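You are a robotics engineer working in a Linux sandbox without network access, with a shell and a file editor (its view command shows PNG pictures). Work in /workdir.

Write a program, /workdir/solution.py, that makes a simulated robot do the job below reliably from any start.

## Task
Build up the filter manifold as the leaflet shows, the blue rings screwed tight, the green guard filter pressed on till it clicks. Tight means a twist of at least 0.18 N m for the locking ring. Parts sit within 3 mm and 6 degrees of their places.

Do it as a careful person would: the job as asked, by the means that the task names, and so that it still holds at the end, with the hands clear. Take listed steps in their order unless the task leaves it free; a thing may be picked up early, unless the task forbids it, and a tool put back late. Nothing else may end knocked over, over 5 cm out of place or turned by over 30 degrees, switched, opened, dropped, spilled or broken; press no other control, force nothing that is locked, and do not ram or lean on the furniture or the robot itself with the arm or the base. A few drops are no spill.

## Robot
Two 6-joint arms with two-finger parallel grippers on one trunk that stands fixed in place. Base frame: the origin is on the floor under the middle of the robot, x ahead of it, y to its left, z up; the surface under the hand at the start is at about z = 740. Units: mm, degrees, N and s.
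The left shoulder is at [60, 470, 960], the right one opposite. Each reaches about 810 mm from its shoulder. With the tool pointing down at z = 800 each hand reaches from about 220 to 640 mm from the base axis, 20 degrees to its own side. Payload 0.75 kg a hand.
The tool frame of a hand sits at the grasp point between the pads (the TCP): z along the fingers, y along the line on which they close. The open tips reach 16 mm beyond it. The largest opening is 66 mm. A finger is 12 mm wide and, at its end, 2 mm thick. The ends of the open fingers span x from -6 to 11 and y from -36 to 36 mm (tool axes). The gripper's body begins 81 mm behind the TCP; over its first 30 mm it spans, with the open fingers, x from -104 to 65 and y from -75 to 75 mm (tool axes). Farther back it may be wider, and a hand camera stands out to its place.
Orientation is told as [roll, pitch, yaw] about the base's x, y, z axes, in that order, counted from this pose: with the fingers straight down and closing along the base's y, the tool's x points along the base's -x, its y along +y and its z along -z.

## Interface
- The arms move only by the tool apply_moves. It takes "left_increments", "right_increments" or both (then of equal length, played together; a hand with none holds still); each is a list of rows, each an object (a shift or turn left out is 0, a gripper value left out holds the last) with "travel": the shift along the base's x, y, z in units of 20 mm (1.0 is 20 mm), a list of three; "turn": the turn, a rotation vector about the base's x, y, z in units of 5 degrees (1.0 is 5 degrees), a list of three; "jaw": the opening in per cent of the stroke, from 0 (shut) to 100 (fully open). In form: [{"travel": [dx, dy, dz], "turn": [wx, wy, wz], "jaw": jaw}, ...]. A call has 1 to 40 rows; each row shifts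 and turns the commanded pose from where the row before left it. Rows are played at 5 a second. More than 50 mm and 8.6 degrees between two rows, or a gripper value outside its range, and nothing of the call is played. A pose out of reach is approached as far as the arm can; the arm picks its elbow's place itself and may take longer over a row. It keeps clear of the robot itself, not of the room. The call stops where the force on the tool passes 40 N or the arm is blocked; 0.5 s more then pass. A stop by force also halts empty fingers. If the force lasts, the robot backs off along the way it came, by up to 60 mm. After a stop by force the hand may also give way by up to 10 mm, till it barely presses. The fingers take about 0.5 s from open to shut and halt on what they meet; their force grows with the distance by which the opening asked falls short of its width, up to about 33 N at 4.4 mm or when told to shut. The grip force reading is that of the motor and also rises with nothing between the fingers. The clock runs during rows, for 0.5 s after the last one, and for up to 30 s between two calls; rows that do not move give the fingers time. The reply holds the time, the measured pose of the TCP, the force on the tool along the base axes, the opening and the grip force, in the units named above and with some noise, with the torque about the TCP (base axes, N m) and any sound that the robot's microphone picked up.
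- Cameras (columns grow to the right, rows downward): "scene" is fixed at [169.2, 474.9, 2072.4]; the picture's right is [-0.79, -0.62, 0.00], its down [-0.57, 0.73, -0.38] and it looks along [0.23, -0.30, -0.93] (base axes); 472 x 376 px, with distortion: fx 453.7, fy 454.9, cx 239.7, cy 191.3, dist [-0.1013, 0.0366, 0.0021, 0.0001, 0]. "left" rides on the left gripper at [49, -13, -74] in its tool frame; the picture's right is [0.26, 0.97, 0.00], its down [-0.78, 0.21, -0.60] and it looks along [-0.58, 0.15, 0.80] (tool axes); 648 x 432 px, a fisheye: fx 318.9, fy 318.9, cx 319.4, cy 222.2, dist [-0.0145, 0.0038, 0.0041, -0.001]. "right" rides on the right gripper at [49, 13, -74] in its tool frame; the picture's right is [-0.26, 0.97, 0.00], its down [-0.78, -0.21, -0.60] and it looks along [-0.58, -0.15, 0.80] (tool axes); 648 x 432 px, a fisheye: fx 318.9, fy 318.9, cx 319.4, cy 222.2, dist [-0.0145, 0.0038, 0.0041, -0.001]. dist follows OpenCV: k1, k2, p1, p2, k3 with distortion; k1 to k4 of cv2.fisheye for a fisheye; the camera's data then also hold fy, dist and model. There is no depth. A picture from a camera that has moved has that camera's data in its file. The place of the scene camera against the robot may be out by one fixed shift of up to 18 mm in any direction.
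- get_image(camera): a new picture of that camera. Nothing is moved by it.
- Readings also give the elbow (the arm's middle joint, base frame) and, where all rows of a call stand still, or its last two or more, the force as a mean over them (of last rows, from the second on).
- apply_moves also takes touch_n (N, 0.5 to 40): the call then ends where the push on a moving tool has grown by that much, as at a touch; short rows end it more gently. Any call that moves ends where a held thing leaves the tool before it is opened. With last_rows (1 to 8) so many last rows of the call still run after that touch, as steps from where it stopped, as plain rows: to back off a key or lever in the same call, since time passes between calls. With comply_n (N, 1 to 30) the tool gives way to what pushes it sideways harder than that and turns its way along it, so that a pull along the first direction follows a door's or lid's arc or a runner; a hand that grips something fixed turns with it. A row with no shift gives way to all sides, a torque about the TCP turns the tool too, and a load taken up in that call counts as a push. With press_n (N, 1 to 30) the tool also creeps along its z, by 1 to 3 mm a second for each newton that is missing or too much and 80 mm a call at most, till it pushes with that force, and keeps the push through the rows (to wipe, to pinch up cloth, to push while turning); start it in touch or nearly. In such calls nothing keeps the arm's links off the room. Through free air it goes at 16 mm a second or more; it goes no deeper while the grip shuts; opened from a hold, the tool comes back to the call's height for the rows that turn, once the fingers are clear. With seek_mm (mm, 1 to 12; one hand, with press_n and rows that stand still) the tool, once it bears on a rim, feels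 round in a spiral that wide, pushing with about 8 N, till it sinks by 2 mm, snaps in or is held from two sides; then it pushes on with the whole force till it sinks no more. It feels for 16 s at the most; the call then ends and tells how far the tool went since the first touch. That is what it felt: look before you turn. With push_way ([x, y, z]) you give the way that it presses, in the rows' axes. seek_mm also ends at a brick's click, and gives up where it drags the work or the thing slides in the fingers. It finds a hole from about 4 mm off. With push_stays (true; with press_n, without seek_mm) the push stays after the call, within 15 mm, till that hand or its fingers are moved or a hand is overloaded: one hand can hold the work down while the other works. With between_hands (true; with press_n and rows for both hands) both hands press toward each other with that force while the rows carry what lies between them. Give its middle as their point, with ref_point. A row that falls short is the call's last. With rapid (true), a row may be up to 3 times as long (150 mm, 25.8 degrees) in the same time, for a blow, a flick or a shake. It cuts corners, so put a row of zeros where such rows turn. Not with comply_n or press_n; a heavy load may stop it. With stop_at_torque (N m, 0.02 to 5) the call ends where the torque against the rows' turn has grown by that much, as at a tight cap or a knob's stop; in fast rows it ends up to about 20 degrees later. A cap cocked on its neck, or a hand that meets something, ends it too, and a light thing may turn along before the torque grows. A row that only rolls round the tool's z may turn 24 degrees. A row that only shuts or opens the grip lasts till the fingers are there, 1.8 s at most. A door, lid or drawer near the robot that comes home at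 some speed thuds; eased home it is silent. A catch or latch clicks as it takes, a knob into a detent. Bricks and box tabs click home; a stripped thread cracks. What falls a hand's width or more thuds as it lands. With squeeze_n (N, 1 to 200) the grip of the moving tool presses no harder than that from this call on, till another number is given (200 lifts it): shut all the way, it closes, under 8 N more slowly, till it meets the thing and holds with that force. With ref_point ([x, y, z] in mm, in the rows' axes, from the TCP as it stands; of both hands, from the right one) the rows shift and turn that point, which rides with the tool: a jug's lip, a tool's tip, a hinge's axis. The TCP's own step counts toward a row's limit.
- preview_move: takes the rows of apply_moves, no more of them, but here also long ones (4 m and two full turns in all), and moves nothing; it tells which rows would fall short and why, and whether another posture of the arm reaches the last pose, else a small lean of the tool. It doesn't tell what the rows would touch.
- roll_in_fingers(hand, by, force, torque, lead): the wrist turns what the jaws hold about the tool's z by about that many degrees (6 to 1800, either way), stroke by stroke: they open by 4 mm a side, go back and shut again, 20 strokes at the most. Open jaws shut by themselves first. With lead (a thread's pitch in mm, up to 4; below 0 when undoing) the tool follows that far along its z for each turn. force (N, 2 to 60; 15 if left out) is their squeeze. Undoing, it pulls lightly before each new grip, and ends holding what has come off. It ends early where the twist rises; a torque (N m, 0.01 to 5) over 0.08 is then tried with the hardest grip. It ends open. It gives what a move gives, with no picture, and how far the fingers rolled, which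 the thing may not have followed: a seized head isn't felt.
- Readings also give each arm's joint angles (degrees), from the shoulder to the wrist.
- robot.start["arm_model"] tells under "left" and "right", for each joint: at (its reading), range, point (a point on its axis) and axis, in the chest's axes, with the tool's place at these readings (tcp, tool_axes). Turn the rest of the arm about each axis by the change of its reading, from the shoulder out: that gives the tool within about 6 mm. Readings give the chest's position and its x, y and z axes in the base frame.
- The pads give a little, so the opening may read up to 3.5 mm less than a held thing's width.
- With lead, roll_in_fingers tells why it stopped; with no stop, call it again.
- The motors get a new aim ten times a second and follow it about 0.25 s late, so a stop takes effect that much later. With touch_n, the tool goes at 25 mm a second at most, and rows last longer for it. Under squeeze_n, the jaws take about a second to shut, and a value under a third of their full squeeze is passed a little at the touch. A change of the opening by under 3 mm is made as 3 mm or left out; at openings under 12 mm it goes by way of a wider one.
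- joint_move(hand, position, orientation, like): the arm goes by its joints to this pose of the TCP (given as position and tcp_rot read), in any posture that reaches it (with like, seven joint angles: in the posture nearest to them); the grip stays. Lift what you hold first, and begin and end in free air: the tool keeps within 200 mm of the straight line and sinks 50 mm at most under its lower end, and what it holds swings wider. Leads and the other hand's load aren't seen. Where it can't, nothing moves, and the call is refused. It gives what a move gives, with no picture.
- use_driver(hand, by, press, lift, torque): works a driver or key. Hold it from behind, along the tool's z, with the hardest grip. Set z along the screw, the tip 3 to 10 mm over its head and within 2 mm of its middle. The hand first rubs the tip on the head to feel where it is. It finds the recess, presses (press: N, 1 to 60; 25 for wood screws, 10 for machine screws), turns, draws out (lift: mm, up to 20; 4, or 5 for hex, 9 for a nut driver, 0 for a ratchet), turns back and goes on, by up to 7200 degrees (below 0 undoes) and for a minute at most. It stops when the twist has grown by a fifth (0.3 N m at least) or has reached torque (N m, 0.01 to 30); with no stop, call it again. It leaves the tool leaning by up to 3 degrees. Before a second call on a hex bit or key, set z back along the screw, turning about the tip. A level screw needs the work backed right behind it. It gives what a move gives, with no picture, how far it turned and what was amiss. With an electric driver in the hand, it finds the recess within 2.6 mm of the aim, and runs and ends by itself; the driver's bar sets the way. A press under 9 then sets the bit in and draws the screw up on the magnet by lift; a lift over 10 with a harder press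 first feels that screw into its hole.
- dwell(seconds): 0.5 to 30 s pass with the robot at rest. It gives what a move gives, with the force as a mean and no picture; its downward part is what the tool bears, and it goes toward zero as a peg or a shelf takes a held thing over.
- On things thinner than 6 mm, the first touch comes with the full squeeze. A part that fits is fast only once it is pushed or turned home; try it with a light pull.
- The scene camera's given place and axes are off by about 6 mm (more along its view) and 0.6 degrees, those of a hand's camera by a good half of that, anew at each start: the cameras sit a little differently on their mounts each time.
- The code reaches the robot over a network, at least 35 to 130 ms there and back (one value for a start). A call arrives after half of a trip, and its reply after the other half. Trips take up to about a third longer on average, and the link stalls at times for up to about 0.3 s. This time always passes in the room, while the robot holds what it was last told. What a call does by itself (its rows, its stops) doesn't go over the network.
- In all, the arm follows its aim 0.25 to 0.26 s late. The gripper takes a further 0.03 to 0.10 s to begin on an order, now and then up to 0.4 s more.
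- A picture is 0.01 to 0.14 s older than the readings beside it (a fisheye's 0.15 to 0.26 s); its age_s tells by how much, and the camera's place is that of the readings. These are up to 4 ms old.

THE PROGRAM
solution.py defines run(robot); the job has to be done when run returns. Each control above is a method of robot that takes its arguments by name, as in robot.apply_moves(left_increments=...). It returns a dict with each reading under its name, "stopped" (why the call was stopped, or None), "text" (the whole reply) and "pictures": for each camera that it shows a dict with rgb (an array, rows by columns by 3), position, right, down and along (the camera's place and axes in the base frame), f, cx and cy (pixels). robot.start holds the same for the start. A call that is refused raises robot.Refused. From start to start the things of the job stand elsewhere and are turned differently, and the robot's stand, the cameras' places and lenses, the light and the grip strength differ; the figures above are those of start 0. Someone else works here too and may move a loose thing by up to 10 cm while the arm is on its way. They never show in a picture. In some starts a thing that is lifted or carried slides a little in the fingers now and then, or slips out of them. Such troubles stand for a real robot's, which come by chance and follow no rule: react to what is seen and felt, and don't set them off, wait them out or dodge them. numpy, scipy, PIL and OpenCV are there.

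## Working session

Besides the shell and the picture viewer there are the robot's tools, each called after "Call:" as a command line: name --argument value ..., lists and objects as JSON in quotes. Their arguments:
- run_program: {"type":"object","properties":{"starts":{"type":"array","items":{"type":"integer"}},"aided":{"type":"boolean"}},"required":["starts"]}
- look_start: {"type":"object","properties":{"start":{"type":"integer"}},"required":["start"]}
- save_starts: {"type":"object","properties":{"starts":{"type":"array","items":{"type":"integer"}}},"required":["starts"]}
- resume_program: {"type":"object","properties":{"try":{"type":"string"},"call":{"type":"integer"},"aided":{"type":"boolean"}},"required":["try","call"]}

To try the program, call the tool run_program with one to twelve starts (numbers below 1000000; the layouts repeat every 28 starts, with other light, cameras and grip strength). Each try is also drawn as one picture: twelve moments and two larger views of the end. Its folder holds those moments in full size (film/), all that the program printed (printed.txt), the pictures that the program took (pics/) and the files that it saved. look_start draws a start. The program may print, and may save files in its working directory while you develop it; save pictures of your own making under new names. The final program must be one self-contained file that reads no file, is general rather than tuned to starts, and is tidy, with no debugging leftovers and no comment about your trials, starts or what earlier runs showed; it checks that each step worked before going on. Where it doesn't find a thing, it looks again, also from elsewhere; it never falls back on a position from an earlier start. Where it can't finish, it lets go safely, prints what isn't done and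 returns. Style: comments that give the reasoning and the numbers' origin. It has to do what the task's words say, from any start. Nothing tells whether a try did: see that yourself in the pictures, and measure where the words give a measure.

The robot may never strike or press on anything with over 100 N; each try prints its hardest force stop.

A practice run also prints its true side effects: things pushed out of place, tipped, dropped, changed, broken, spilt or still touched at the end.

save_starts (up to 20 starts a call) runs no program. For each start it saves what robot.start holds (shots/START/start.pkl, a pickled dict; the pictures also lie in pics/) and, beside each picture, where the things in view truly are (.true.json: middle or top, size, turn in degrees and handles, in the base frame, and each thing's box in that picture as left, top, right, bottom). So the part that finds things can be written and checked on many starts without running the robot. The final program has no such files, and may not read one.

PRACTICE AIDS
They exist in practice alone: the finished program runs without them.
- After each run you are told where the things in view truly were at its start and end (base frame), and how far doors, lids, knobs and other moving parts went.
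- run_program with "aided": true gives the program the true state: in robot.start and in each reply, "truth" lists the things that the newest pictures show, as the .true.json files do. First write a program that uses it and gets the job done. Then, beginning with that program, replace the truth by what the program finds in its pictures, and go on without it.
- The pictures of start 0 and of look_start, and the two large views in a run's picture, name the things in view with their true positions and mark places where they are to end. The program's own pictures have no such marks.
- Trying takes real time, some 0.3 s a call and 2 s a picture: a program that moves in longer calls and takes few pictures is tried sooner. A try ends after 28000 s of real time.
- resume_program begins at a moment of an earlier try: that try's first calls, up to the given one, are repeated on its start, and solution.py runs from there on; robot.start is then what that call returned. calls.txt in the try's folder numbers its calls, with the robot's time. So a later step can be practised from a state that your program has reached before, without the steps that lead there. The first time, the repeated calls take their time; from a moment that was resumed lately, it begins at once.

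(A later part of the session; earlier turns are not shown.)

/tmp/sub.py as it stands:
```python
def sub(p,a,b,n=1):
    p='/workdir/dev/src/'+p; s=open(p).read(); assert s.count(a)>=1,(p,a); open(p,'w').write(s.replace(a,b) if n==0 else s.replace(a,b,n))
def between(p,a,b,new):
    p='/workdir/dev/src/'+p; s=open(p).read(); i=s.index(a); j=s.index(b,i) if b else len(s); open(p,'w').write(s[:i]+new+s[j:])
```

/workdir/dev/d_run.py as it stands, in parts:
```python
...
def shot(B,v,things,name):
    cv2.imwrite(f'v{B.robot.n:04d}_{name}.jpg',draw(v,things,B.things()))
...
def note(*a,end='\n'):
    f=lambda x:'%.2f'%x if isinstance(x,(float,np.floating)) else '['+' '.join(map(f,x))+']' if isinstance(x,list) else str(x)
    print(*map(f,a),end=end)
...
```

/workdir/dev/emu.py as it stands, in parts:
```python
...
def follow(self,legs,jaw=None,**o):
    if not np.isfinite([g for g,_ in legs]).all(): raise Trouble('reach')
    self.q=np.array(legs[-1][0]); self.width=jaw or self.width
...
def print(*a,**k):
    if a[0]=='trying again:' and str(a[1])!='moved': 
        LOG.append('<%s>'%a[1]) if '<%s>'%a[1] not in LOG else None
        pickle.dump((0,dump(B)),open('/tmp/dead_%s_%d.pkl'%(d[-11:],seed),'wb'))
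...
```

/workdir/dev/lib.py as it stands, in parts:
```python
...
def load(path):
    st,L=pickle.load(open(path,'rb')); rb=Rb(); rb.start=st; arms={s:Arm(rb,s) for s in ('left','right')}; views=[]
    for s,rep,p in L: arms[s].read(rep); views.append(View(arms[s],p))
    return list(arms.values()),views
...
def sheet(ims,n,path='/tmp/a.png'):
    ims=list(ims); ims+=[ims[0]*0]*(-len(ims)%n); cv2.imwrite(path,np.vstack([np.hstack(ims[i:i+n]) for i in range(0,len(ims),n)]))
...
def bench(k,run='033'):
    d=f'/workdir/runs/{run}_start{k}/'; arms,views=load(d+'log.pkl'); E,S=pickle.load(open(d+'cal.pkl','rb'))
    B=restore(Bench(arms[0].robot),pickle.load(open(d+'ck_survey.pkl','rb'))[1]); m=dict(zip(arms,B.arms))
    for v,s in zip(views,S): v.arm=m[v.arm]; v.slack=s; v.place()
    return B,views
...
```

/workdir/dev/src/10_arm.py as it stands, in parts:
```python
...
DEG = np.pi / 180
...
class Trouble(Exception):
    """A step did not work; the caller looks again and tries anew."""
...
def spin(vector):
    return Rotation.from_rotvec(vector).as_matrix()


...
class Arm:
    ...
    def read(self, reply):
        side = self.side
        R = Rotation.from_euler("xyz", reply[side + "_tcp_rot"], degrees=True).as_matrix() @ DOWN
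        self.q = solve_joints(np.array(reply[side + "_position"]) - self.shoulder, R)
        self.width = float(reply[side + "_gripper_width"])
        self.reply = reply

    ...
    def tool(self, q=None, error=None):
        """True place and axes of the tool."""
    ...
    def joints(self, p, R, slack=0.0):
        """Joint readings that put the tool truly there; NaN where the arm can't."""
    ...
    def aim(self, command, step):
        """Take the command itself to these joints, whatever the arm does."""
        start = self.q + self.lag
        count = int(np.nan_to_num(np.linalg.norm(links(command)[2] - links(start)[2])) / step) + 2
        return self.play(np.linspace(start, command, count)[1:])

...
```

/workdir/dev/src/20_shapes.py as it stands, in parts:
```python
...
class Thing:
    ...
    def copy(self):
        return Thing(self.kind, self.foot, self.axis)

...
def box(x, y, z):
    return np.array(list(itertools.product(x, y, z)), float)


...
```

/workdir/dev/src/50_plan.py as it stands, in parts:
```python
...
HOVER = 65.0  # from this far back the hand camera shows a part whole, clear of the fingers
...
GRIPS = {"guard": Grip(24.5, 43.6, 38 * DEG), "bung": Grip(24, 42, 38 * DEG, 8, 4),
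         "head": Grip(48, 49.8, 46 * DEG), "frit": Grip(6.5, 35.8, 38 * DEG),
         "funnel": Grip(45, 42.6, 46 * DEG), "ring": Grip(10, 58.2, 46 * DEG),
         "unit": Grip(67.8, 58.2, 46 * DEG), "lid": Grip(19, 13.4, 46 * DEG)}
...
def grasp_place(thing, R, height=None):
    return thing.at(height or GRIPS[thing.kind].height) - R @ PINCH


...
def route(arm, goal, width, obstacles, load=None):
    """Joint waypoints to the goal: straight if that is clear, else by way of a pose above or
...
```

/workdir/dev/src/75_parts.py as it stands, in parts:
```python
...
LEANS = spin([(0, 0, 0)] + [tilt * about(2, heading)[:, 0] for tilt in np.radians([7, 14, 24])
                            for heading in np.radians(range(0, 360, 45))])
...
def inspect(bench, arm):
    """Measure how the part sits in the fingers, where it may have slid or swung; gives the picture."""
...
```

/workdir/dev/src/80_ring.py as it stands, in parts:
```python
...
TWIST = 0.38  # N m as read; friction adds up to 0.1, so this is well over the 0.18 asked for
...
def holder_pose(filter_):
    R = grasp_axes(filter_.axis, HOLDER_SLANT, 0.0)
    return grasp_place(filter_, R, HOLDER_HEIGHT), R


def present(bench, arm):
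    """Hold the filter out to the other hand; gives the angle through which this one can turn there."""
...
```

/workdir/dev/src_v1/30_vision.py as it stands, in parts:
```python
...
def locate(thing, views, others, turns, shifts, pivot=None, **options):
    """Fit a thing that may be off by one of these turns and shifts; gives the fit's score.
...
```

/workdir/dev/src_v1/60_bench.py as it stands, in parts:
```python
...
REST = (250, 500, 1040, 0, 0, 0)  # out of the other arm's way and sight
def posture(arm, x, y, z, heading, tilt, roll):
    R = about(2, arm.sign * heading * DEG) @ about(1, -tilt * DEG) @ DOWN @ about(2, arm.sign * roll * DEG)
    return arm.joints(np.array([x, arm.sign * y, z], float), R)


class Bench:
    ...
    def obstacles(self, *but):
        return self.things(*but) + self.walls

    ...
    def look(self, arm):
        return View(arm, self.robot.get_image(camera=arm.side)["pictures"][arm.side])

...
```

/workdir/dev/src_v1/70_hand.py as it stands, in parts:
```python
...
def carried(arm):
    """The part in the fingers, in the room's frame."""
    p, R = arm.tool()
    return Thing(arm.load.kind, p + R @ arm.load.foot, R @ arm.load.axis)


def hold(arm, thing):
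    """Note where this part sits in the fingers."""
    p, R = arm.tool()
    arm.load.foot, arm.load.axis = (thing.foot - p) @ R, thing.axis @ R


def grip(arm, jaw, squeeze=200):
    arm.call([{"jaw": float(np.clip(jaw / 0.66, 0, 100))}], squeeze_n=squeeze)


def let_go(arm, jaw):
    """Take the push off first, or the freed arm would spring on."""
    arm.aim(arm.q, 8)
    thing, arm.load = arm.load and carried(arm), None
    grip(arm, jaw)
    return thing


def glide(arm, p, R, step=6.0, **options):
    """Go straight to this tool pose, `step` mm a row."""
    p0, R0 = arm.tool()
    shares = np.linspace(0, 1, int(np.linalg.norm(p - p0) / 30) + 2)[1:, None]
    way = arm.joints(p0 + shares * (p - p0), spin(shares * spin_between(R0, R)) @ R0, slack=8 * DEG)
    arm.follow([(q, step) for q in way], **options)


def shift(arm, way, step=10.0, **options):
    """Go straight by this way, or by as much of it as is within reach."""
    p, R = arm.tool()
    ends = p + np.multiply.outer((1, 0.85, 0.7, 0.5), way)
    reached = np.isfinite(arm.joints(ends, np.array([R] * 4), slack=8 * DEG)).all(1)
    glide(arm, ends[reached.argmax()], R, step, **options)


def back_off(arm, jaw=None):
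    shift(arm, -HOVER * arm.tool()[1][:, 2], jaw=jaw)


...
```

Call:
run_program --starts '[123,124,125,126,128,131]'

```text
start 123: the program ran to its end; ended at 1662 s after 1092 calls; force stops 0; side effects: none; picture: runs/053_start123/film.png
truly, at the start (base frame, mm): rubber bung middle [384.0, 104.0, 754.0], turned -71.0 degrees; filter head middle [411.0, 424.0, 773.0], turned -4.0 degrees; frit disc middle [314.0, 112.0, 757.0], turned -92.0 degrees; filter funnel middle [341.0, -106.0, 771.0], turned -9.0 degrees; funnel lid middle [497.0, 0.0, 752.0], turned 17.0 degrees; rubber bung middle [321.0, 301.0, 754.0], turned 40.0 degrees; filter head middle [626.0, 334.0, 773.0], turned 151.0 degrees; frit disc middle [314.0, 45.0, 757.0], turned -90.0 degrees; filter funnel middle [589.0, -311.0, 771.0], turned 98.0 degrees; funnel lid middle [368.0, -250.0, 752.0], turned -113.0 degrees; rubber bung middle [591.0, -31.0, 754.0], turned 85.0 degrees; filter head middle [508.0, 106.0, 765.0], turned -87.0 degrees; frit disc middle [314.0, -24.0, 757.0], turned -92.0 degrees; filter funnel middle [403.0, 20.0, 771.0], turned 124.0 degrees; funnel lid middle [553.0, -155.0, 752.0], turned 177.0 degrees; locking ring middle [523.0, 315.0, 748.0], turned 47.0 degrees
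truly, at the end (base frame, mm): rubber bung middle [438.0, 45.0, 800.0], turned -59.0 degrees; filter head middle [439.0, 145.0, 817.0], turned -26.0 degrees; filter funnel middle [440.0, 145.0, 881.0], turned -2.0 degrees; funnel lid middle [439.0, 145.0, 916.0], turned -158.0 degrees; rubber bung middle [439.0, 146.0, 800.0], turned 58.0 degrees; filter head middle [439.0, 45.0, 817.0], turned 80.0 degrees; filter funnel middle [439.0, -55.0, 881.0], turned 88.0 degrees; funnel lid middle [439.0, 45.0, 916.0], turned 161.0 degrees; rubber bung middle [439.0, -55.0, 800.0], turned 113.0 degrees; filter head middle [439.0, -55.0, 817.0], turned -45.0 degrees; filter funnel middle [439.0, 45.0, 881.0], turned 41.0 degrees; funnel lid middle [439.0, -55.0, 916.0], turned -174.0 degrees; locking ring middle [439.0, -55.0, 850.0], turned 123.0 degrees; locking ring middle [439.0, 145.0, 850.0], turned -111.0 degrees; locking ring middle [439.0, 45.0, 850.0], turned 18.0 degrees; guard filter middle [439.0, -115.0, 811.0], turned -78.0 degrees
trying again: the ring did not go home
trying again: the ring did not go home
trying again: the fingers did not get the lid right
the manifold is built up

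start 124: the program ran to its end; ended at 2750 s after 1492 calls; force stops 0; side effects: mf lid1 on the floor; picture: runs/053_start124/film.png
truly, at the start (base frame, mm): rubber bung middle [534.0, 287.0, 754.0], turned -64.0 degrees; filter head middle [522.0, 367.0, 773.0], turned 13.0 degrees; frit disc middle [364.0, 165.0, 757.0], turned -90.0 degrees; filter funnel middle [594.0, -69.0, 771.0], turned 178.0 degrees; funnel lid middle [495.0, -178.0, 752.0], turned 9.0 degrees; rubber bung middle [447.0, 321.0, 754.0], turned 146.0 degrees; filter head middle [672.0, 264.0, 759.0], turned 79.0 degrees; frit disc middle [364.0, 95.0, 757.0], turned -90.0 degrees; filter funnel middle [542.0, 132.0, 771.0], turned -118.0 degrees; funnel lid middle [375.0, -98.0, 752.0], turned -139.0 degrees; rubber bung middle [355.0, 313.0, 754.0], turned 56.0 degrees; filter head middle [603.0, 365.0, 773.0], turned 169.0 degrees; frit disc middle [364.0, 25.0, 757.0], turned -90.0 degrees; filter funnel middle [657.0, -140.0, 771.0], turned 178.0 degrees; funnel lid middle [498.0, -270.0, 752.0], turned -161.0 degrees; locking ring middle [379.0, 535.0, 748.0], turned -158.0 degrees
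truly, at the end (base frame, mm): rubber bung middle [438.0, 79.0, 754.0], turned 59.0 degrees; filter head middle [489.0, 196.0, 817.0], turned -10.0 degrees; filter funnel middle [489.0, 96.0, 881.0], turned 27.0 degrees; funnel lid middle [489.0, 95.0, 916.0], turned -42.0 degrees; rubber bung middle [489.0, 196.0, 800.0], turned 120.0 degrees; filter head middle [488.0, 96.0, 817.0], turned 45.0 degrees; filter funnel middle [489.0, 196.0, 881.0], turned -122.0 degrees; rubber bung middle [488.0, 96.0, 800.0], turned 30.0 degrees; filter head middle [431.0, -59.0, 764.0], turned 28.0 degrees; filter funnel middle [463.0, -113.0, 775.0], turned 28.0 degrees; funnel lid middle [489.0, 196.0, 916.0], turned 54.0 degrees; locking ring middle [448.0, -88.0, 770.0], turned 24.0 degrees; locking ring middle [489.0, 196.0, 850.0], turned -79.0 degrees; locking ring middle [488.0, 96.0, 850.0], turned 20.0 degrees; spore vial middle [361.0, -660.0, 774.0], turned -90.0 degrees; spore vial middle [361.0, -705.0, 774.0], turned -90.0 degrees
trying again: the head slipped out of the fingers
trying again: the fingers missed the ring
trying again: no hand can take a bung to its place
trying again: the lid did not go home
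trying again: the lid did not go home
not done: 1 bung(s) not fitted, 1 head(s) not fitted, 1 frit(s) not fitted, 1 funnel(s) not fitted, 1 ring(s) not fitted, 1 lid(s) not fitted, 1 ring(s) not tight

start 125: the program ran to its end; ended at 1827 s after 1166 calls; force stops 0; side effects: none; picture: runs/053_start125/film.png
truly, at the start (base frame, mm): rubber bung middle [312.0, 305.0, 754.0], turned 56.0 degrees; filter head middle [640.0, 456.0, 773.0], turned -52.0 degrees; frit disc middle [314.0, 115.0, 757.0], turned -90.0 degrees; filter funnel middle [693.0, -217.0, 771.0], turned -102.0 degrees; funnel lid middle [597.0, -137.0, 752.0], turned -96.0 degrees; rubber bung middle [301.0, 227.0, 754.0], turned -165.0 degrees; filter head middle [571.0, -26.0, 773.0], turned 165.0 degrees; frit disc middle [314.0, 45.0, 757.0], turned -90.0 degrees; filter funnel middle [598.0, -307.0, 771.0], turned 59.0 degrees; funnel lid middle [427.0, -393.0, 752.0], turned -84.0 degrees; rubber bung middle [639.0, 306.0, 754.0], turned -151.0 degrees; filter head middle [670.0, 224.0, 781.0], turned -64.0 degrees; frit disc middle [314.0, -25.0, 757.0], turned -90.0 degrees; filter funnel middle [303.0, -323.0, 771.0], turned 97.0 degrees; funnel lid middle [419.0, -297.0, 752.0], turned -60.0 degrees; locking ring middle [419.0, 279.0, 748.0], turned 175.0 degrees
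truly, at the end (base frame, mm): rubber bung middle [440.0, -55.0, 800.0], turned 116.0 degrees; filter head middle [440.0, -55.0, 817.0], turned 43.0 degrees; filter funnel middle [440.0, 45.0, 881.0], turned -75.0 degrees; funnel lid middle [440.0, 45.0, 916.0], turned -67.0 degrees; rubber bung middle [439.0, 145.0, 800.0], turned -165.0 degrees; filter head middle [439.0, 45.0, 817.0], turned -176.0 degrees; filter funnel middle [441.0, -55.0, 881.0], turned 88.0 degrees; funnel lid middle [439.0, 145.0, 916.0], turned -14.0 degrees; rubber bung middle [439.0, 46.0, 800.0], turned 175.0 degrees; filter head middle [439.0, 146.0, 817.0], turned 179.0 degrees; filter funnel middle [440.0, 145.0, 881.0], turned 131.0 degrees; funnel lid middle [441.0, -56.0, 916.0], turned -11.0 degrees; locking ring middle [439.0, 146.0, 850.0], turned 153.0 degrees; locking ring middle [439.0, 45.0, 850.0], turned -102.0 degrees; locking ring middle [440.0, -55.0, 850.0], turned 98.0 degrees; guard filter middle [439.0, -115.0, 811.0], turned -53.0 degrees
trying again: the head slipped out of the fingers
trying again: the ring did not go home
trying again: the ring did not go home
trying again: the ring did not go home
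trying again: the ring did not go home
trying again: the lid did not go home
trying again: the lid did not go home
the manifold is built up

start 126: the program ran to its end; ended at 1572 s after 1001 calls; force stops 0; side effects: none; picture: runs/053_start126/film.png
truly, at the start (base frame, mm): rubber bung middle [448.0, 493.0, 754.0], turned -34.0 degrees; filter head middle [295.0, 330.0, 773.0], turned -10.0 degrees; frit disc middle [314.0, 115.0, 757.0], turned -90.0 degrees; filter funnel middle [515.0, 96.0, 771.0], turned -120.0 degrees; funnel lid middle [347.0, -244.0, 752.0], turned -161.0 degrees; rubber bung middle [386.0, 135.0, 754.0], turned 146.0 degrees; filter head middle [486.0, 414.0, 773.0], turned -13.0 degrees; frit disc middle [314.0, 45.0, 757.0], turned -90.0 degrees; filter funnel middle [402.0, 4.0, 771.0], turned -23.0 degrees; funnel lid middle [446.0, -284.0, 752.0], turned -109.0 degrees; rubber bung middle [358.0, 235.0, 754.0], turned -105.0 degrees; filter head middle [509.0, -7.0, 773.0], turned -47.0 degrees; frit disc middle [314.0, -25.0, 757.0], turned -90.0 degrees; filter funnel middle [384.0, -154.0, 771.0], turned 175.0 degrees; funnel lid middle [377.0, -379.0, 752.0], turned 102.0 degrees; locking ring middle [672.0, 408.0, 748.0], turned -179.0 degrees
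truly, at the end (base frame, mm): rubber bung middle [439.0, 46.0, 800.0], turned -90.0 degrees; filter head middle [439.0, 46.0, 817.0], turned -13.0 degrees; filter funnel middle [440.0, 145.0, 881.0], turned -140.0 degrees; funnel lid middle [439.0, 46.0, 916.0], turned 124.0 degrees; rubber bung middle [440.0, -56.0, 800.0], turned 53.0 degrees; filter head middle [439.0, 145.0, 817.0], turned -46.0 degrees; filter funnel middle [439.0, 47.0, 881.0], turned 12.0 degrees; funnel lid middle [440.0, -56.0, 916.0], turned -53.0 degrees; rubber bung middle [439.0, 145.0, 800.0], turned -120.0 degrees; filter head middle [440.0, -55.0, 817.0], turned 62.0 degrees; filter funnel middle [441.0, -56.0, 881.0], turned 177.0 degrees; funnel lid middle [439.0, 145.0, 916.0], turned 28.0 degrees; locking ring middle [439.0, 46.0, 850.0], turned -177.0 degrees; locking ring middle [440.0, -55.0, 850.0], turned -102.0 degrees; locking ring middle [439.0, 145.0, 850.0], turned 151.0 degrees; guard filter middle [439.0, -115.0, 811.0], turned -152.0 degrees
the manifold is built up

start 128: the program ran to its end; ended at 1641 s after 1039 calls; force stops 0; side effects: none; picture: runs/053_start128/film.png
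truly, at the start (base frame, mm): rubber bung middle [441.0, 461.0, 754.0], turned 173.0 degrees; filter head middle [569.0, 247.0, 779.0], turned -90.0 degrees; frit disc middle [314.0, 115.0, 757.0], turned -90.0 degrees; filter funnel middle [630.0, -206.0, 771.0], turned -141.0 degrees; funnel lid middle [403.0, 2.0, 752.0], turned 41.0 degrees; rubber bung middle [351.0, 253.0, 754.0], turned 4.0 degrees; filter head middle [632.0, 89.0, 765.0], turned 94.0 degrees; frit disc middle [314.0, 45.0, 757.0], turned -90.0 degrees; filter funnel middle [566.0, -119.0, 771.0], turned 127.0 degrees; funnel lid middle [380.0, -242.0, 752.0], turned -114.0 degrees; rubber bung middle [335.0, 511.0, 754.0], turned -176.0 degrees; filter head middle [391.0, 131.0, 765.0], turned 1.0 degrees; frit disc middle [314.0, -25.0, 757.0], turned -90.0 degrees; filter funnel middle [494.0, 94.0, 771.0], turned 41.0 degrees; funnel lid middle [465.0, -187.0, 752.0], turned -12.0 degrees; locking ring middle [582.0, 356.0, 748.0], turned -65.0 degrees
truly, at the end (base frame, mm): rubber bung middle [438.0, 146.0, 800.0], turned 120.0 degrees; filter head middle [438.0, 145.0, 817.0], turned -107.0 degrees; filter funnel middle [439.0, 46.0, 881.0], turned -157.0 degrees; funnel lid middle [439.0, 145.0, 916.0], turned -53.0 degrees; rubber bung middle [439.0, 46.0, 800.0], turned 27.0 degrees; filter head middle [439.0, -55.0, 817.0], turned 84.0 degrees; filter funnel middle [440.0, -56.0, 881.0], turned 125.0 degrees; funnel lid middle [438.0, 46.0, 916.0], turned 1.0 degrees; rubber bung middle [439.0, -55.0, 800.0], turned -2.0 degrees; filter head middle [438.0, 46.0, 817.0], turned 27.0 degrees; filter funnel middle [439.0, 145.0, 881.0], turned -12.0 degrees; funnel lid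 middle [440.0, -56.0, 916.0], turned -26.0 degrees; locking ring middle [438.0, 46.0, 850.0], turned -72.0 degrees; locking ring middle [439.0, -55.0, 850.0], turned -56.0 degrees; locking ring middle [438.0, 145.0, 850.0], turned 170.0 degrees; guard filter middle [439.0, -115.0, 811.0], turned -61.0 degrees
trying again: the ring did not go home
the manifold is built up

start 131: the program ran to its end; ended at 1768 s after 1096 calls; force stops 0; side effects: none; picture: runs/053_start131/film.png
truly, at the start (base frame, mm): rubber bung middle [339.0, 432.0, 754.0], turned -23.0 degrees; filter head middle [630.0, 64.0, 759.0], turned -177.0 degrees; frit disc middle [314.0, 115.0, 757.0], turned -90.0 degrees; filter funnel middle [475.0, -5.0, 771.0], turned 149.0 degrees; funnel lid middle [462.0, -192.0, 752.0], turned -95.0 degrees; rubber bung middle [425.0, 348.0, 754.0], turned -166.0 degrees; filter head middle [518.0, -93.0, 773.0], turned 6.0 degrees; frit disc middle [314.0, 45.0, 757.0], turned -90.0 degrees; filter funnel middle [665.0, -246.0, 771.0], turned 159.0 degrees; funnel lid middle [292.0, -222.0, 752.0], turned -141.0 degrees; rubber bung middle [480.0, 112.0, 754.0], turned -26.0 degrees; filter head middle [486.0, 262.0, 773.0], turned 177.0 degrees; frit disc middle [314.0, -25.0, 757.0], turned -90.0 degrees; filter funnel middle [379.0, -161.0, 771.0], turned 129.0 degrees; funnel lid middle [312.0, -338.0, 752.0], turned -25.0 degrees; locking ring middle [562.0, 399.0, 748.0], turned -172.0 degrees
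truly, at the end (base frame, mm): rubber bung middle [438.0, 46.0, 800.0], turned 0.0 degrees; filter head middle [438.0, 46.0, 817.0], turned -179.0 degrees; filter funnel middle [439.0, 145.0, 881.0], turned -179.0 degrees; funnel lid middle [439.0, -56.0, 916.0], turned -100.0 degrees; rubber bung middle [439.0, 145.0, 800.0], turned 167.0 degrees; filter head middle [440.0, -55.0, 817.0], turned -13.0 degrees; filter funnel middle [439.0, 46.0, 881.0], turned 160.0 degrees; funnel lid middle [438.0, 46.0, 916.0], turned 129.0 degrees; rubber bung middle [439.0, -55.0, 800.0], turned -160.0 degrees; filter head middle [438.0, 146.0, 817.0], turned 160.0 degrees; filter funnel middle [440.0, -56.0, 881.0], turned 116.0 degrees; funnel lid middle [439.0, 145.0, 916.0], turned 40.0 degrees; locking ring middle [438.0, 146.0, 850.0], turned 180.0 degrees; locking ring middle [440.0, -55.0, 850.0], turned 151.0 degrees; locking ring middle [438.0, 46.0, 850.0], turned 27.0 degrees; guard filter middle [439.0, -115.0, 811.0], turned -47.0 degrees
trying again: the ring did not go home
trying again: the ring did not go home
the manifold is built up
```

View /workdir/runs/053_start124/film.png

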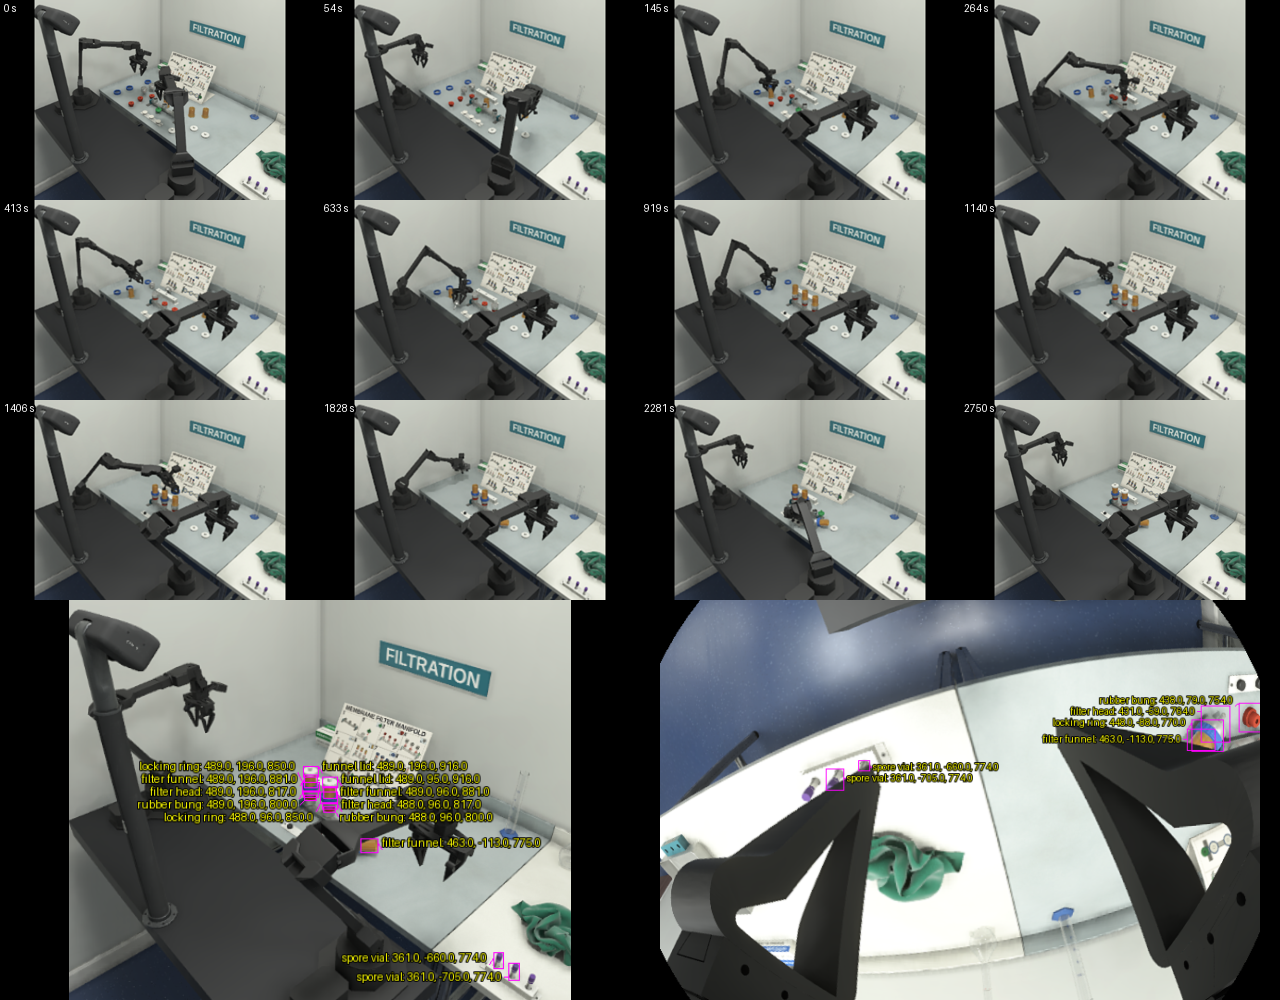

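```bash
cd /workdir; python3 - <<'E'
import glob,json,os,cv2,numpy as np
P=sorted(glob.glob('/workdir/runs/053_start124/pics/*.png'),key=lambda p:int(os.path.basename(p).split('_')[0]))[3:]
C=[l.split() for l in open('/workdir/runs/053_start124/calls.txt') if 'get_image' in l]
print(len(P),len(C))
print('; '.join('%s c%s t%s %s'%(os.path.basename(p)[:-4].replace('_left','L').replace('_right','R'),c[0],c[1][:-2],','.join(map(str,np.round(json.load(open(p[:-4]+'.json'))['position']).astype(int)))) for p,c in list(zip(P,C))[85:200]))
E
```

```text
361 361
435L c394 t629 430,325,909; 443L c401 t638 392,303,904; 445L c403 t643 432,150,955; 461L c419 t661 415,162,954; 463L c421 t666 308,202,910; 470L c427 t674 315,198,883; 472L c429 t677 436,216,970; 479L c436 t686 428,220,1001; 481L c438 t690 302,152,894; 497L c453 t705 312,140,874; 499L c455 t708 427,119,962; 507L c463 t718 409,135,986; 510R c466 t729 308,-57,875; 517R c473 t738 320,-32,865; 519R c475 t741 430,-48,954; 529R c484 t753 414,-64,979; 532L c487 t762 364,416,924; 538L c493 t771 375,415,908; 540L c495 t774 442,216,1012; 554L c508 t789 429,220,1038; 557R c511 t798 535,-190,864; 567R c521 t810 575,-168,864; 570R c524 t815 420,-53,960; 587R c540 t831 388,-84,981; 589R c542 t837 525,-178,876; 596R c549 t846 544,-138,866; 598R c551 t852 349,12,881; 609R c562 t866 315,-6,876; 613L c565 t878 337,3,897; 621L c573 t888 364,8,888; 623L c575 t892 436,142,998; 637L c589 t907 411,160,1015; 639L c591 t913 427,502,900; 648L c599 t924 437,506,871; 650L c601 t928 442,218,1040; 671L c622 t951 433,222,999; 673L c624 t954 424,171,998; 716L c665 t1055 516,268,988; 718L c667 t1060 413,235,987; 726L c675 t1070 428,225,963; 729L c678 t1077 400,124,1200; 732R c680 t1082 307,-16,1098; 734R c682 t1085 332,19,1090; 749L c697 t1109 374,153,1186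; 751L c699 t1113 426,226,996; 767L c715 t1130 424,230,990; 769L c717 t1136 568,481,872; 778L c725 t1145 597,484,854; 780L c727 t1150 420,86,1018; 797L c744 t1169 391,90,975; 799L c746 t1173 440,139,1005; 870L c815 t1311 527,159,986; 872L c817 t1318 394,82,976; 878L c823 t1327 415,83,953; 882L c826 t1332 392,111,1197; 884R c828 t1338 310,-20,1104; 886R c830 t1340 333,14,1094; 897L c841 t1358 377,125,1194; 899L c843 t1362 415,117,980; 915L c859 t1380 394,120,976; 917L c861 t1388 462,435,846; 924L c868 t1398 438,470,832; 928L c871 t1407 408,14,977; 945L c888 t1426 365,24,945; 948R c891 t1437 472,-132,934; 1013R c954 t1579 364,17,943; 1015R c956 t1584 405,-82,965; 1021R c962 t1592 425,-57,939; 1024R c965 t1599 421,-217,1098; 1026L c967 t1605 335,30,1174; 1028L c969 t1607 343,14,1136; 1059R c999 t1656 445,-102,904; 1061R c1001 t1660 387,-16,906; 1063R c1003 t1667 504,5,948; 1065R c1005 t1672 366,44,876; 1067R c1007 t1676 351,36,906; 1069R c1009 t1680 434,-44,908; 1071R c1011 t1684 293,-90,929; 1073R c1013 t1687 262,82,883; 1076L c1016 t1697 364,178,918; 1078L c1018 t1714 346,188,895; 1080L c1020 t1717 339,86,842; 1082L c1022 t1720 353,130,890; 1084L c1024 t1723 367,168,912; 1086L c1026 t1726 335,96,847; 1089L c1028 t1731 352,224,890; 1091L c1030 t1734 265,100,875; 1093L c1032 t1738 302,-20,903; 1095L c1034 t1744 379,82,903; 1098R c1037 t1752 317,-397,1019; 1100R c1039 t1755 403,-418,984; 1102R c1041 t1757 536,-429,955; 1104R c1043 t1759 550,-306,955; 1106R c1045 t1762 463,-295,1009; 1108R c1047 t1764 355,-234,1030; 1110R c1049 t1768 434,-206,985; 1112R c1051 t1771 491,-204,984; 1114R c1053 t1773 550,-201,922; 1117L c1056 t1782 598,277,914; 1119L c1058 t1785 589,312,925; 1121L c1060 t1788 424,334,892; 1123L c1062 t1791 363,369,1007; 1125L c1064 t1794 433,352,985; 1127L c1066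 t1797 552,343,953; 1129L c1068 t1799 538,460,960; 1131L c1070 t1801 446,441,1012; 1133L c1072 t1803 362,418,1032; 1136L c1074 t1828 656,561,818; 1138L c1076 t1830 658,563,825; 1140L c1078 t1831 658,563,826; 1142L c1080 t1835 697,534,845; 1144L c1082 t1837 702,496,846; 1146L c1084 t1839 694,536,839; 1148L c1086 t1843 626,549,841; 1150L c1088 t1845 595,572,840
```

```bash
cd /workdir; python3 - <<'E'
exec(open('/workdir/dev/lib.py').read())
d='/workdir/runs/053_start124/pics/'
ims=[cv2.imread(d+n+'.png')[::-1,::-1] for n in ('1013_right','1021_right','1024_right','1026_left','1028_left','1059_right')]
sheet(ims,2)
E
sed -n 965,1001p runs/053_start124/calls.txt | awk '{printf "%s:%s ",$1,$2}'; grep -v "apply_moves$\|get_image$" runs/053_start124/calls.txt | head
```

```text
965:1599.6 966:1605.0 967:1605.2 968:1607.7 969:1607.8 970:1609.7 971:1611.3 972:1612.7 973:1614.2 974:1615.8 975:1617.0 976:1618.2 977:1619.5 978:1620.8 979:1622.1 980:1623.3 981:1624.6 982:1625.9 983:1627.1 984:1628.4 985:1629.7 986:1631.0 987:1632.2 988:1633.5 989:1634.8 990:1635.6 991:1636.6 992:1641.1 993:1642.7 994:1643.5 995:1644.6 996:1647.7 997:1652.5 998:1656.3 999:1656.5 1000:1660.6 1001:1660.8 
```

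View /tmp/a.png

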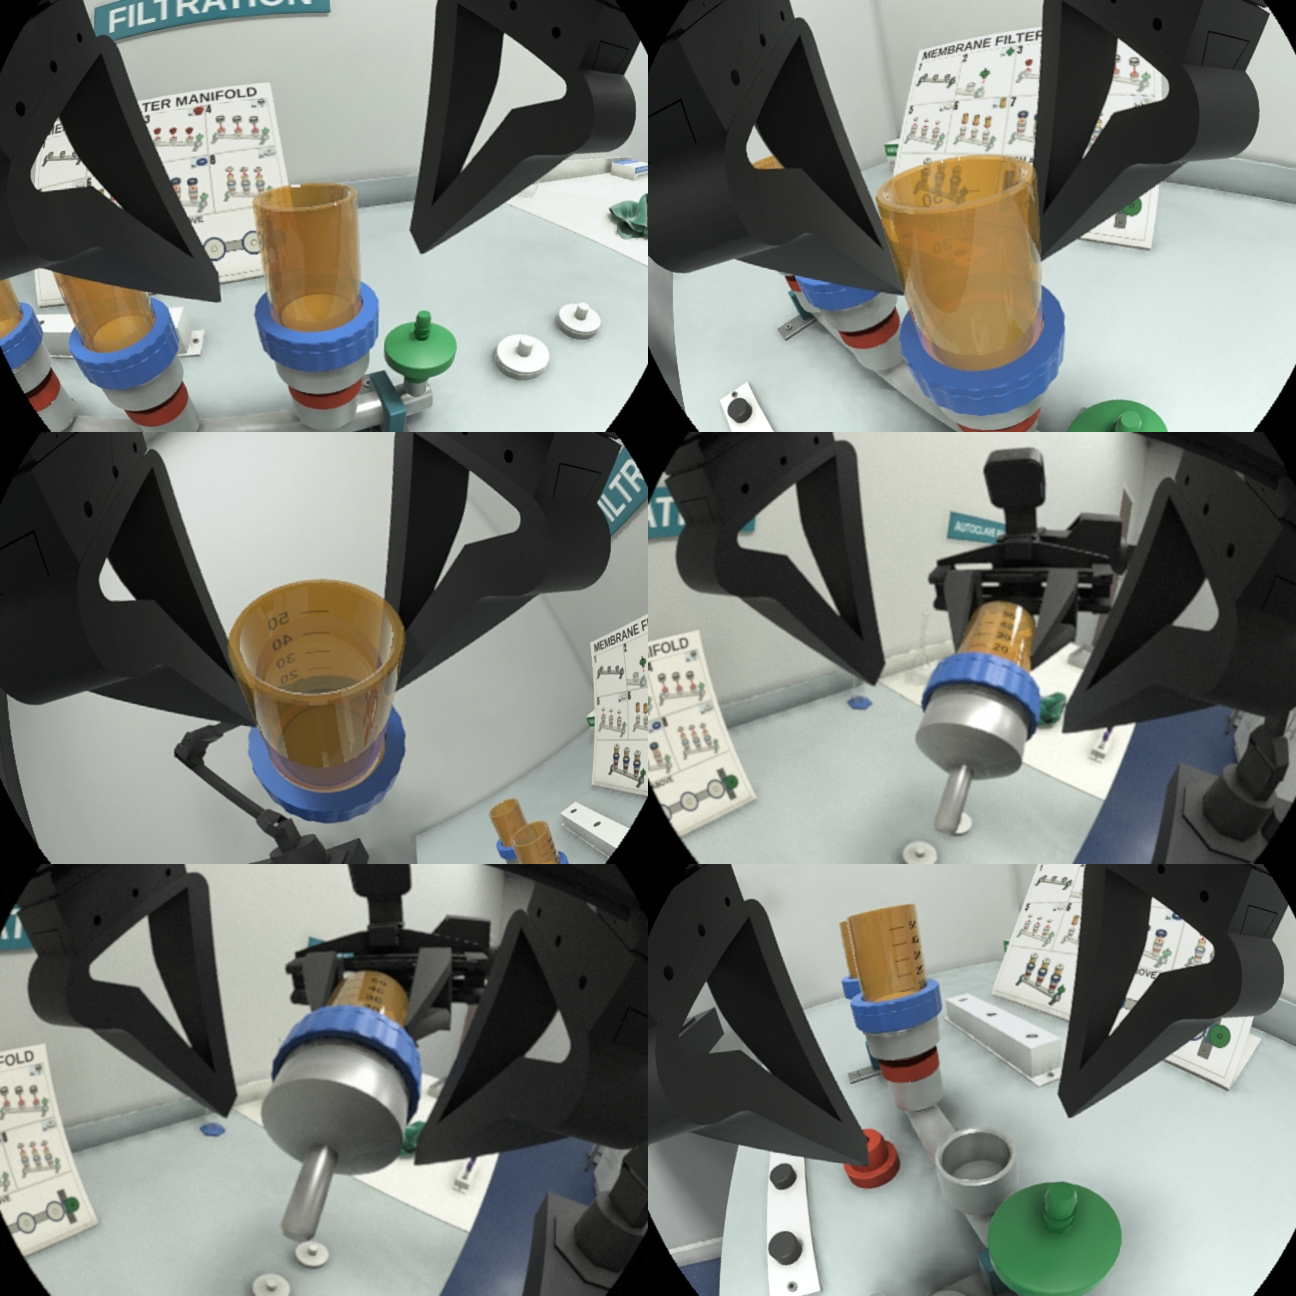

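```bash
cd /workdir; grep -h -o "regrip [0-9.]*" runs/04[4-9]*/printed.txt | sort | uniq -c; grep -c "holder shut" runs/04[4-9]*/printed.txt | awk -F: '{s+=$2} END {print s}'; for f in $(grep -l "regrip" runs/04[4-9]*/printed.txt); do echo "## $f"; grep -B4 -A3 regrip $f | grep -v route | cut -c1-260; done | head -70; python3 - <<'E'
import glob,json,os,numpy as np
for n in ('1024_right','1026_left','1028_left'): 
    j=json.load(open('/workdir/runs/053_start124/pics/'+n+'.json')); print(j['position'],j['along'])
E
```

```text
42
[421.3, -216.9, 1098.0] [-0.0895, 0.9552, 0.2821]
[335.1, 30.5, 1173.6] [0.4565, -0.8304, -0.3194]
[342.7, 14.1, 1136.2] [0.4794, -0.8252, -0.2989]
```

```bash
cd /workdir/dev; sed -n 110,150p src/20_shapes.py; cat t_job.py d_run.py build.py; sed -n 1,40p src/30_vision.py; cat > /tmp/e.py <<'E'
exec(open('/tmp/sub.py').read())
between('80_ring.py','def take_head','def check_lift','''def close_on(bench, hand, filter_, pose_for, width):
    """Shut a hand on the filter that the other one holds. Each arm is some millimetres out, and
    springs back when it is let go, so the hand finds its way by pictures."""
    for back, reach in ((20, 9), (0, 3)):
        view = bench.look(hand)
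        was = filter_.copy()  #D
        line = np.linspace(-reach, reach, 9)
        found = locate(filter_, [view], (), LEANS[:1], box(line, line, line), spread=[reach / 2] * 3, tilt=0.03)
        note(hand.side, 'sees', filter_.foot - was.foot, found); shot(bench, view, [filter_], 'holder')  #D
        if found < 0.4:
            raise Trouble("the filter is not seen whole in the other hand")
        p, R = pose_for(filter_)
        glide(hand, p - back * R[:, 2], R, step=7)
    for _ in range(3):
        if np.abs((hand.tool()[0] - p) @ R).max() > 1.8:
            glide(hand, p, R, step=5)
    grip(hand, 0)
    note('shut', (hand.tool()[0] - p) @ R, hand.width)  #D
    if abs(hand.width - width) > 3.5:
        raise Trouble("the %s hand did not get the filter right" % hand.side)
    hand.load = filter_.copy()
    hold(hand, filter_)


def take_head(bench, holder, filter_):
    p, R = holder_pose(filter_)
    way = route(holder, holder.joints(p - HOVER * R[:, 2], R, slack=8 * DEG), 66, bench.obstacles() + [filter_])
    holder.follow([(q, 40) for q in way], 66)
    close_on(bench, holder, filter_, holder_pose, GRIPS["head"].width)


def twist(arm, holder, sweep):
    """Turn the ring against the held head; gives whether both wrists came to feel the twist."""
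    filter_, (p, R) = carried(arm), arm.tool()
    turns = spin(np.multiply.outer(np.arange(0, -sweep - 1e-6, -5 * DEG), filter_.axis))
    way = arm.joints(filter_.foot + turns @ (p - filter_.foot), turns @ R, slack=8 * DEG)
    at_rest = np.array(arm.reply[holder.side + "_ft_torque"])
    for q in way[np.isfinite(way).all(1)][1:]:
        arm.follow([(q, 10)], rest=False)
        felt = arm.reply[arm.side + "_ft_torque"] @ filter_.axis
        held = (at_rest - arm.reply[holder.side + "_ft_torque"]) @ filter_.axis
        print('[%.2f %.2f %.1f]' % (felt, held, arm.width), end='')  #D
        if felt > TWIST and held > 0.6 * TWIST:
            return True
    return False


def regrip(bench, arm, R, sweep):
    """Take the ring anew with the tool's axes R, at the stroke's start. The fingers go back 30 mm
    up the funnel, where they have 12 mm of room a side instead of the ring's 4."""
    filter_, axes = carried(arm), spin(np.outer(np.linspace(-sweep, 0, 6), carried(arm).axis)) @ R
    for attempt in range(4):
        arm.other.aim(arm.other.q, 8)
        let_go(arm, 66)
        shift(arm, -30 * arm.tool()[1][:, 2])
        way = arm.joints(grasp_place(filter_, axes) - 30 * axes[..., 2], axes, slack=8 * DEG)
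        arm.follow([(q, 14) for q in way[-1 if attempt else 0:] if np.isfinite(q).all()] or [(arm.q, 14)])
        with contextlib.suppress(Trouble):
            return close_on(bench, arm, filter_, lambda seen: (grasp_place(seen, R), R), GRIPS["unit"].width)
    raise Trouble("the fingers missed the ring")


def part_hands(bench, arm):
    """Take one hand off the filter and to its rest: the holder, unless it alone has the filter."""
    spare = arm if arm.other.load and not arm.load else arm.other
    bench.working = spare.other
    spare.other.aim(spare.other.q, 8)
    let_go(spare, 66)
    for _ in range(1 + (spare is arm)):  # the funnel reaches far in between the fingers on the ring
        back_off(spare)
    spare.follow([(posture(spare, *REST), 40)])


''')
between('80_ring.py','    sweep = present(bench, arm)\n','    inspect(bench, arm)\n    deliver','''    sweep, R = present(bench, arm), arm.tool()[1]
    try:
        take_head(bench, holder, carried(arm))
        turned = 0
        while not twist(arm, holder, sweep):
            turned += sweep
            if turned > 720 * DEG:
                raise Trouble("the ring does not come tight")
            regrip(bench, arm, R, sweep)
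        arm.load.tight = True
    finally:
        part_hands(bench, arm)
''')
E
python3 /tmp/e.py; tail -30 src/80_ring.py
```

```text
        self.tries = 0  # of a part in the fingers: how often it has been brought to a place
        self.score, self.seen = 0.0, 0  # of its last fit: the share of edge points met, and their number

    @classmethod
    def around(cls, kind, middle, axis=UP):
        return cls(kind, middle - axis * SHAPES[kind].middle, axis)

    @property
    def middle(self):
        return self.foot + self.axis * self.shape.middle

    @property
    def skin(self):
        """Points all over its surface."""
        return self.foot + self.shape.skin @ frame_of(self.axis).T

    @property
    def bulk(self):
        """The same without an upright stem, which may stand in a hole of the rack."""
        return self.skin[(np.hypot(*self.shape.skin.T[:2]) > 6) | (self.axis[2] < 0.9)]

    def move(self, way, turn=np.eye(3)):
        middle, self.axis = self.middle + way, turn @ self.axis
        self.foot = middle - self.axis * self.shape.middle

    def copy(self):
        return Thing(self.kind, self.foot, self.axis)

    def at(self, height):
        return self.foot + self.axis * height

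    def flipped(self):
        """Its likeness end for end, the widest part staying where it is."""
        r, z = self.shape.outline.T
        wide = z[r > 0.8 * r.max()]
        return Thing(self.kind, self.foot + self.axis * (wide.min() + wide.max()), -self.axis)

    def gap(self, X):
        d = X - self.foot
        z = d @ self.axis
        return self.shape.filled[self.shape.cell(np.sqrt(np.abs((d * d).sum(-1) - z * z)), z)]
def run(robot):
    B=begin(robot); B.robot.B=B
    if not STATE:
        look_round(B); progress(B,(Bench.survey,''))
        for t in B.loose:
            if t.axis[2]<.99 or t.score<.6: note(' odd',t.kind,t.middle,t.axis*10,t.score)
    try: work(B); stand_clear(B)
    finally: pickle.dump(B.robot.log,open('calls.pkl','wb'))
    print(' '*2100); print('END',undone(B),B.robot.t)
import sys
np.set_printoptions(precision=1,suppress=True,linewidth=200)
class Proxy:
    def __init__(s,robot,n=0): s.r=robot; s.n=n; s.start=robot.start; s.Refused=robot.Refused; s.t=0; s.log=[]; s.B=None
    def __getattr__(s,k):
        f=getattr(s.r,k)
        def g(**kw):
            if k=='get_image' and s.B is not None and s.B.origin is not None: pickle.dump((s.n+1,kw['camera'],sys._getframe(2).f_code.co_name,dump(s.B)),open('looks.pkl','ab'))
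            rep=f(**kw); s.n+=1; s.t=rep.get('time',s.t); s.log.append((s.n,k,kw,{a:b for a,b in rep.items() if a not in('pictures','text')})); return rep
        return g
def checkpoint(B,name):
    B.arms[0].read(B.robot.dwell(seconds=0.5)); pickle.dump((B.robot.n,dump(B)),open(f'ck_{name}.pkl','wb')); print('CHECK',name,B.robot.n,'t',B.robot.t,'cpu %.0f'%time.process_time())
def begin(robot):
    if STATE:
        n,D=pickle.loads(zlib.decompress(base64.b64decode(STATE))); return restore(Bench(Proxy(robot,n)),D)
    return Bench(Proxy(robot))
def draw(v,things=(),others=(),s=2):
    im=cv2.resize(v.rgb[...,::-1],None,fx=s,fy=s,interpolation=cv2.INTER_CUBIC)
    for t in things:
        m=v.match(t,list(things)+list(others),2)
        if m:
            for u in v.project(m[0]): cv2.circle(im,tuple(np.round(((u+.5)*s-.5)*16).astype(int)),12,(0,255,255) if t.kind not in('lid','frit','funnel') else (255,0,255),-1,shift=4)
    return im[::-1,::-1].copy()
def shot(B,v,things,name):
    cv2.imwrite(f'v{B.robot.n:04d}_{name}.jpg',draw(v,things,B.things()))
def tell(arm,tag=''):
    r=arm.reply; s=arm.side; txt=r['text']; i=txt.find('time:')
    print('  ',tag,'p',arm.tool()[0],'F',np.array(r[s+'_contact_force']),'T',r[s+'_ft_torque'],'w',arm.width,r[s+'_gripper_force'],r['stopped'],{k:v for k,v in r.items() if not k.startswith(('left','right','chest','text','time','pictures','stopped','truth'))},txt[:i].replace('\n',' ')[:400])
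def rel(arm,d):
    s=np.array([-np.sin(arm.q[0]),np.cos(arm.q[0]),0]); return np.array([d@np.cross(s,UP),d@s,d[2]])
def say(arm,off,point): print('(%.1f %.1f %.1f|%.0f)'%(*rel(arm,-off),arm.bearing()),end='')
def note(*a,end='\n'):
    f=lambda x:'%.2f'%x if isinstance(x,(float,np.floating)) else '['+' '.join(map(f,x))+']' if isinstance(x,list) else str(x)
    print(*map(f,a),end=end)
def progress(B,step):
    if B.robot.n==B.robot.__dict__.get('last'): return
    B.robot.last=B.robot.n
    pickle.dump(B.robot.log,open('calls.pkl','wb'))
    pickle.dump((B.robot.n,dump(B)),open(f'ck_{B.robot.n}.pkl','wb')); print('== DONE',step[0].__name__,*[a for a in step[1:] if isinstance(a,str)],'call',B.robot.n,'t',B.robot.t,'cpu %.0f'%time.process_time(),flush=True)
"""build.py main.py [checkpoint.pkl] | build.py final"""
import sys,glob,base64,zlib,pickle
D='/workdir/dev/'
parts=[open(f).read() for f in sorted(glob.glob(D+'src/[0-9]*.py'))]
if sys.argv[1]=='final': parts=[''.join(l for l in p.splitlines(True) if not l.rstrip().endswith('#D')) for p in parts]
else:
    state=''
    if len(sys.argv)>2:
        raw=open(sys.argv[2],'rb').read(); state=base64.b64encode(zlib.compress(raw)).decode(); print('call',pickle.loads(raw)[0])
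    parts+=[f'STATE={state!r}',open(D+'d_state.py').read(),open(D+'d_run.py').read(),open(D+sys.argv[1]).read()]
open('/workdir/solution.py','w').write('\n\n'.join(p.rstrip('\n')+'\n' for p in parts))
# ----------------------------------------------------------------------------- pictures

# Hue (OpenCV's 0 to 180) and least saturation of the coloured things.
COLOURS = {"bung": (-6, 9, 125), "funnel": (12, 24, 95), "guard": (52, 78, 105),
           "ring": (103, 118, 115)}


class View:
    """A picture of a hand camera, with the camera's true place."""

    def __init__(self, arm, picture):
        self.arm, self.width, self.rgb = arm, arm.width, picture["rgb"]
        self.smooth = cv2.GaussianBlur(self.rgb, (0, 0), 0.7)
        self.focal = np.array([picture["f"], picture["fy"]], np.float32)
        self.centre = np.array([picture["cx"], picture["cy"]], np.float32)
        self.bend = np.array(picture["dist"], np.float32)
        axes = nearest_rotation(np.array([picture["right"], picture["down"], picture["along"]]).T)
        R = axes @ arm.lens_axes.T
        self.q = solve_joints(np.array(picture["position"]) - R @ arm.lens - arm.shoulder, R)
        self.slack = np.zeros(6)  # this picture's own small departure from the arm's model
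        self.place()
        self.overlook([])

    def place(self):
        eye, axes = self.arm.camera(self.q)
        self.eye, self.axes = eye + self.slack[:3], spin(self.slack[3:]) @ axes
        self.tool = self.arm.tool(self.q)

    def project(self, X):
        Q = (X - self.eye).astype(np.float32) @ self.axes.astype(np.float32)
        r = np.sqrt(Q[..., 0] ** 2 + Q[..., 1] ** 2) + 1e-6
        a = np.arctan2(r, Q[..., 2])
        return Q[..., :2] * (a * self._stretch(np.minimum(a, 1.4)) / r)[..., None] * self.focal + self.centre

    def _stretch(self, a):
        k, s = self.bend, a * a
        return 1 + s * (k[0] + s * (k[1] + s * (k[2] + s * k[3])))

    def rays(self, pixels):
        d = (np.asarray(pixels, float) - self.centre) / self.focal
        bench.units -= 1
        raise Trouble("the ring came up alone")


def tighten(bench, stack):
    filter_ = stack[2]
    obstacles = bench.obstacles(filter_)
    cost, source, slant, _ = best_move(sources_of(bench, filter_, obstacles),
                                       seat_ends(bench, "unit", [stack[:2]], obstacles))
    if not np.isfinite(cost):
        raise Trouble("no hand can lift this filter out")
    arm, holder = source.arm, source.arm.other
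    note('LIFTOUT', arm.side, 'slant %.0f' % (SLANTS[slant] / DEG), cost)  #D
    bench.loose.append(stack.pop())
    check_lift(bench, arm, stack, take(bench, source, slant))
    shift(arm, UP * 15)
    sweep, R = present(bench, arm), arm.tool()[1]
    try:
        take_head(bench, holder, carried(arm))
        turned = 0
        while not twist(arm, holder, sweep):
            turned += sweep
            if turned > 720 * DEG:
                raise Trouble("the ring does not come tight")
            regrip(bench, arm, R, sweep)
        arm.load.tight = True
    finally:
        part_hands(bench, arm)
    inspect(bench, arm)
    deliver(bench, arm, stack)
```

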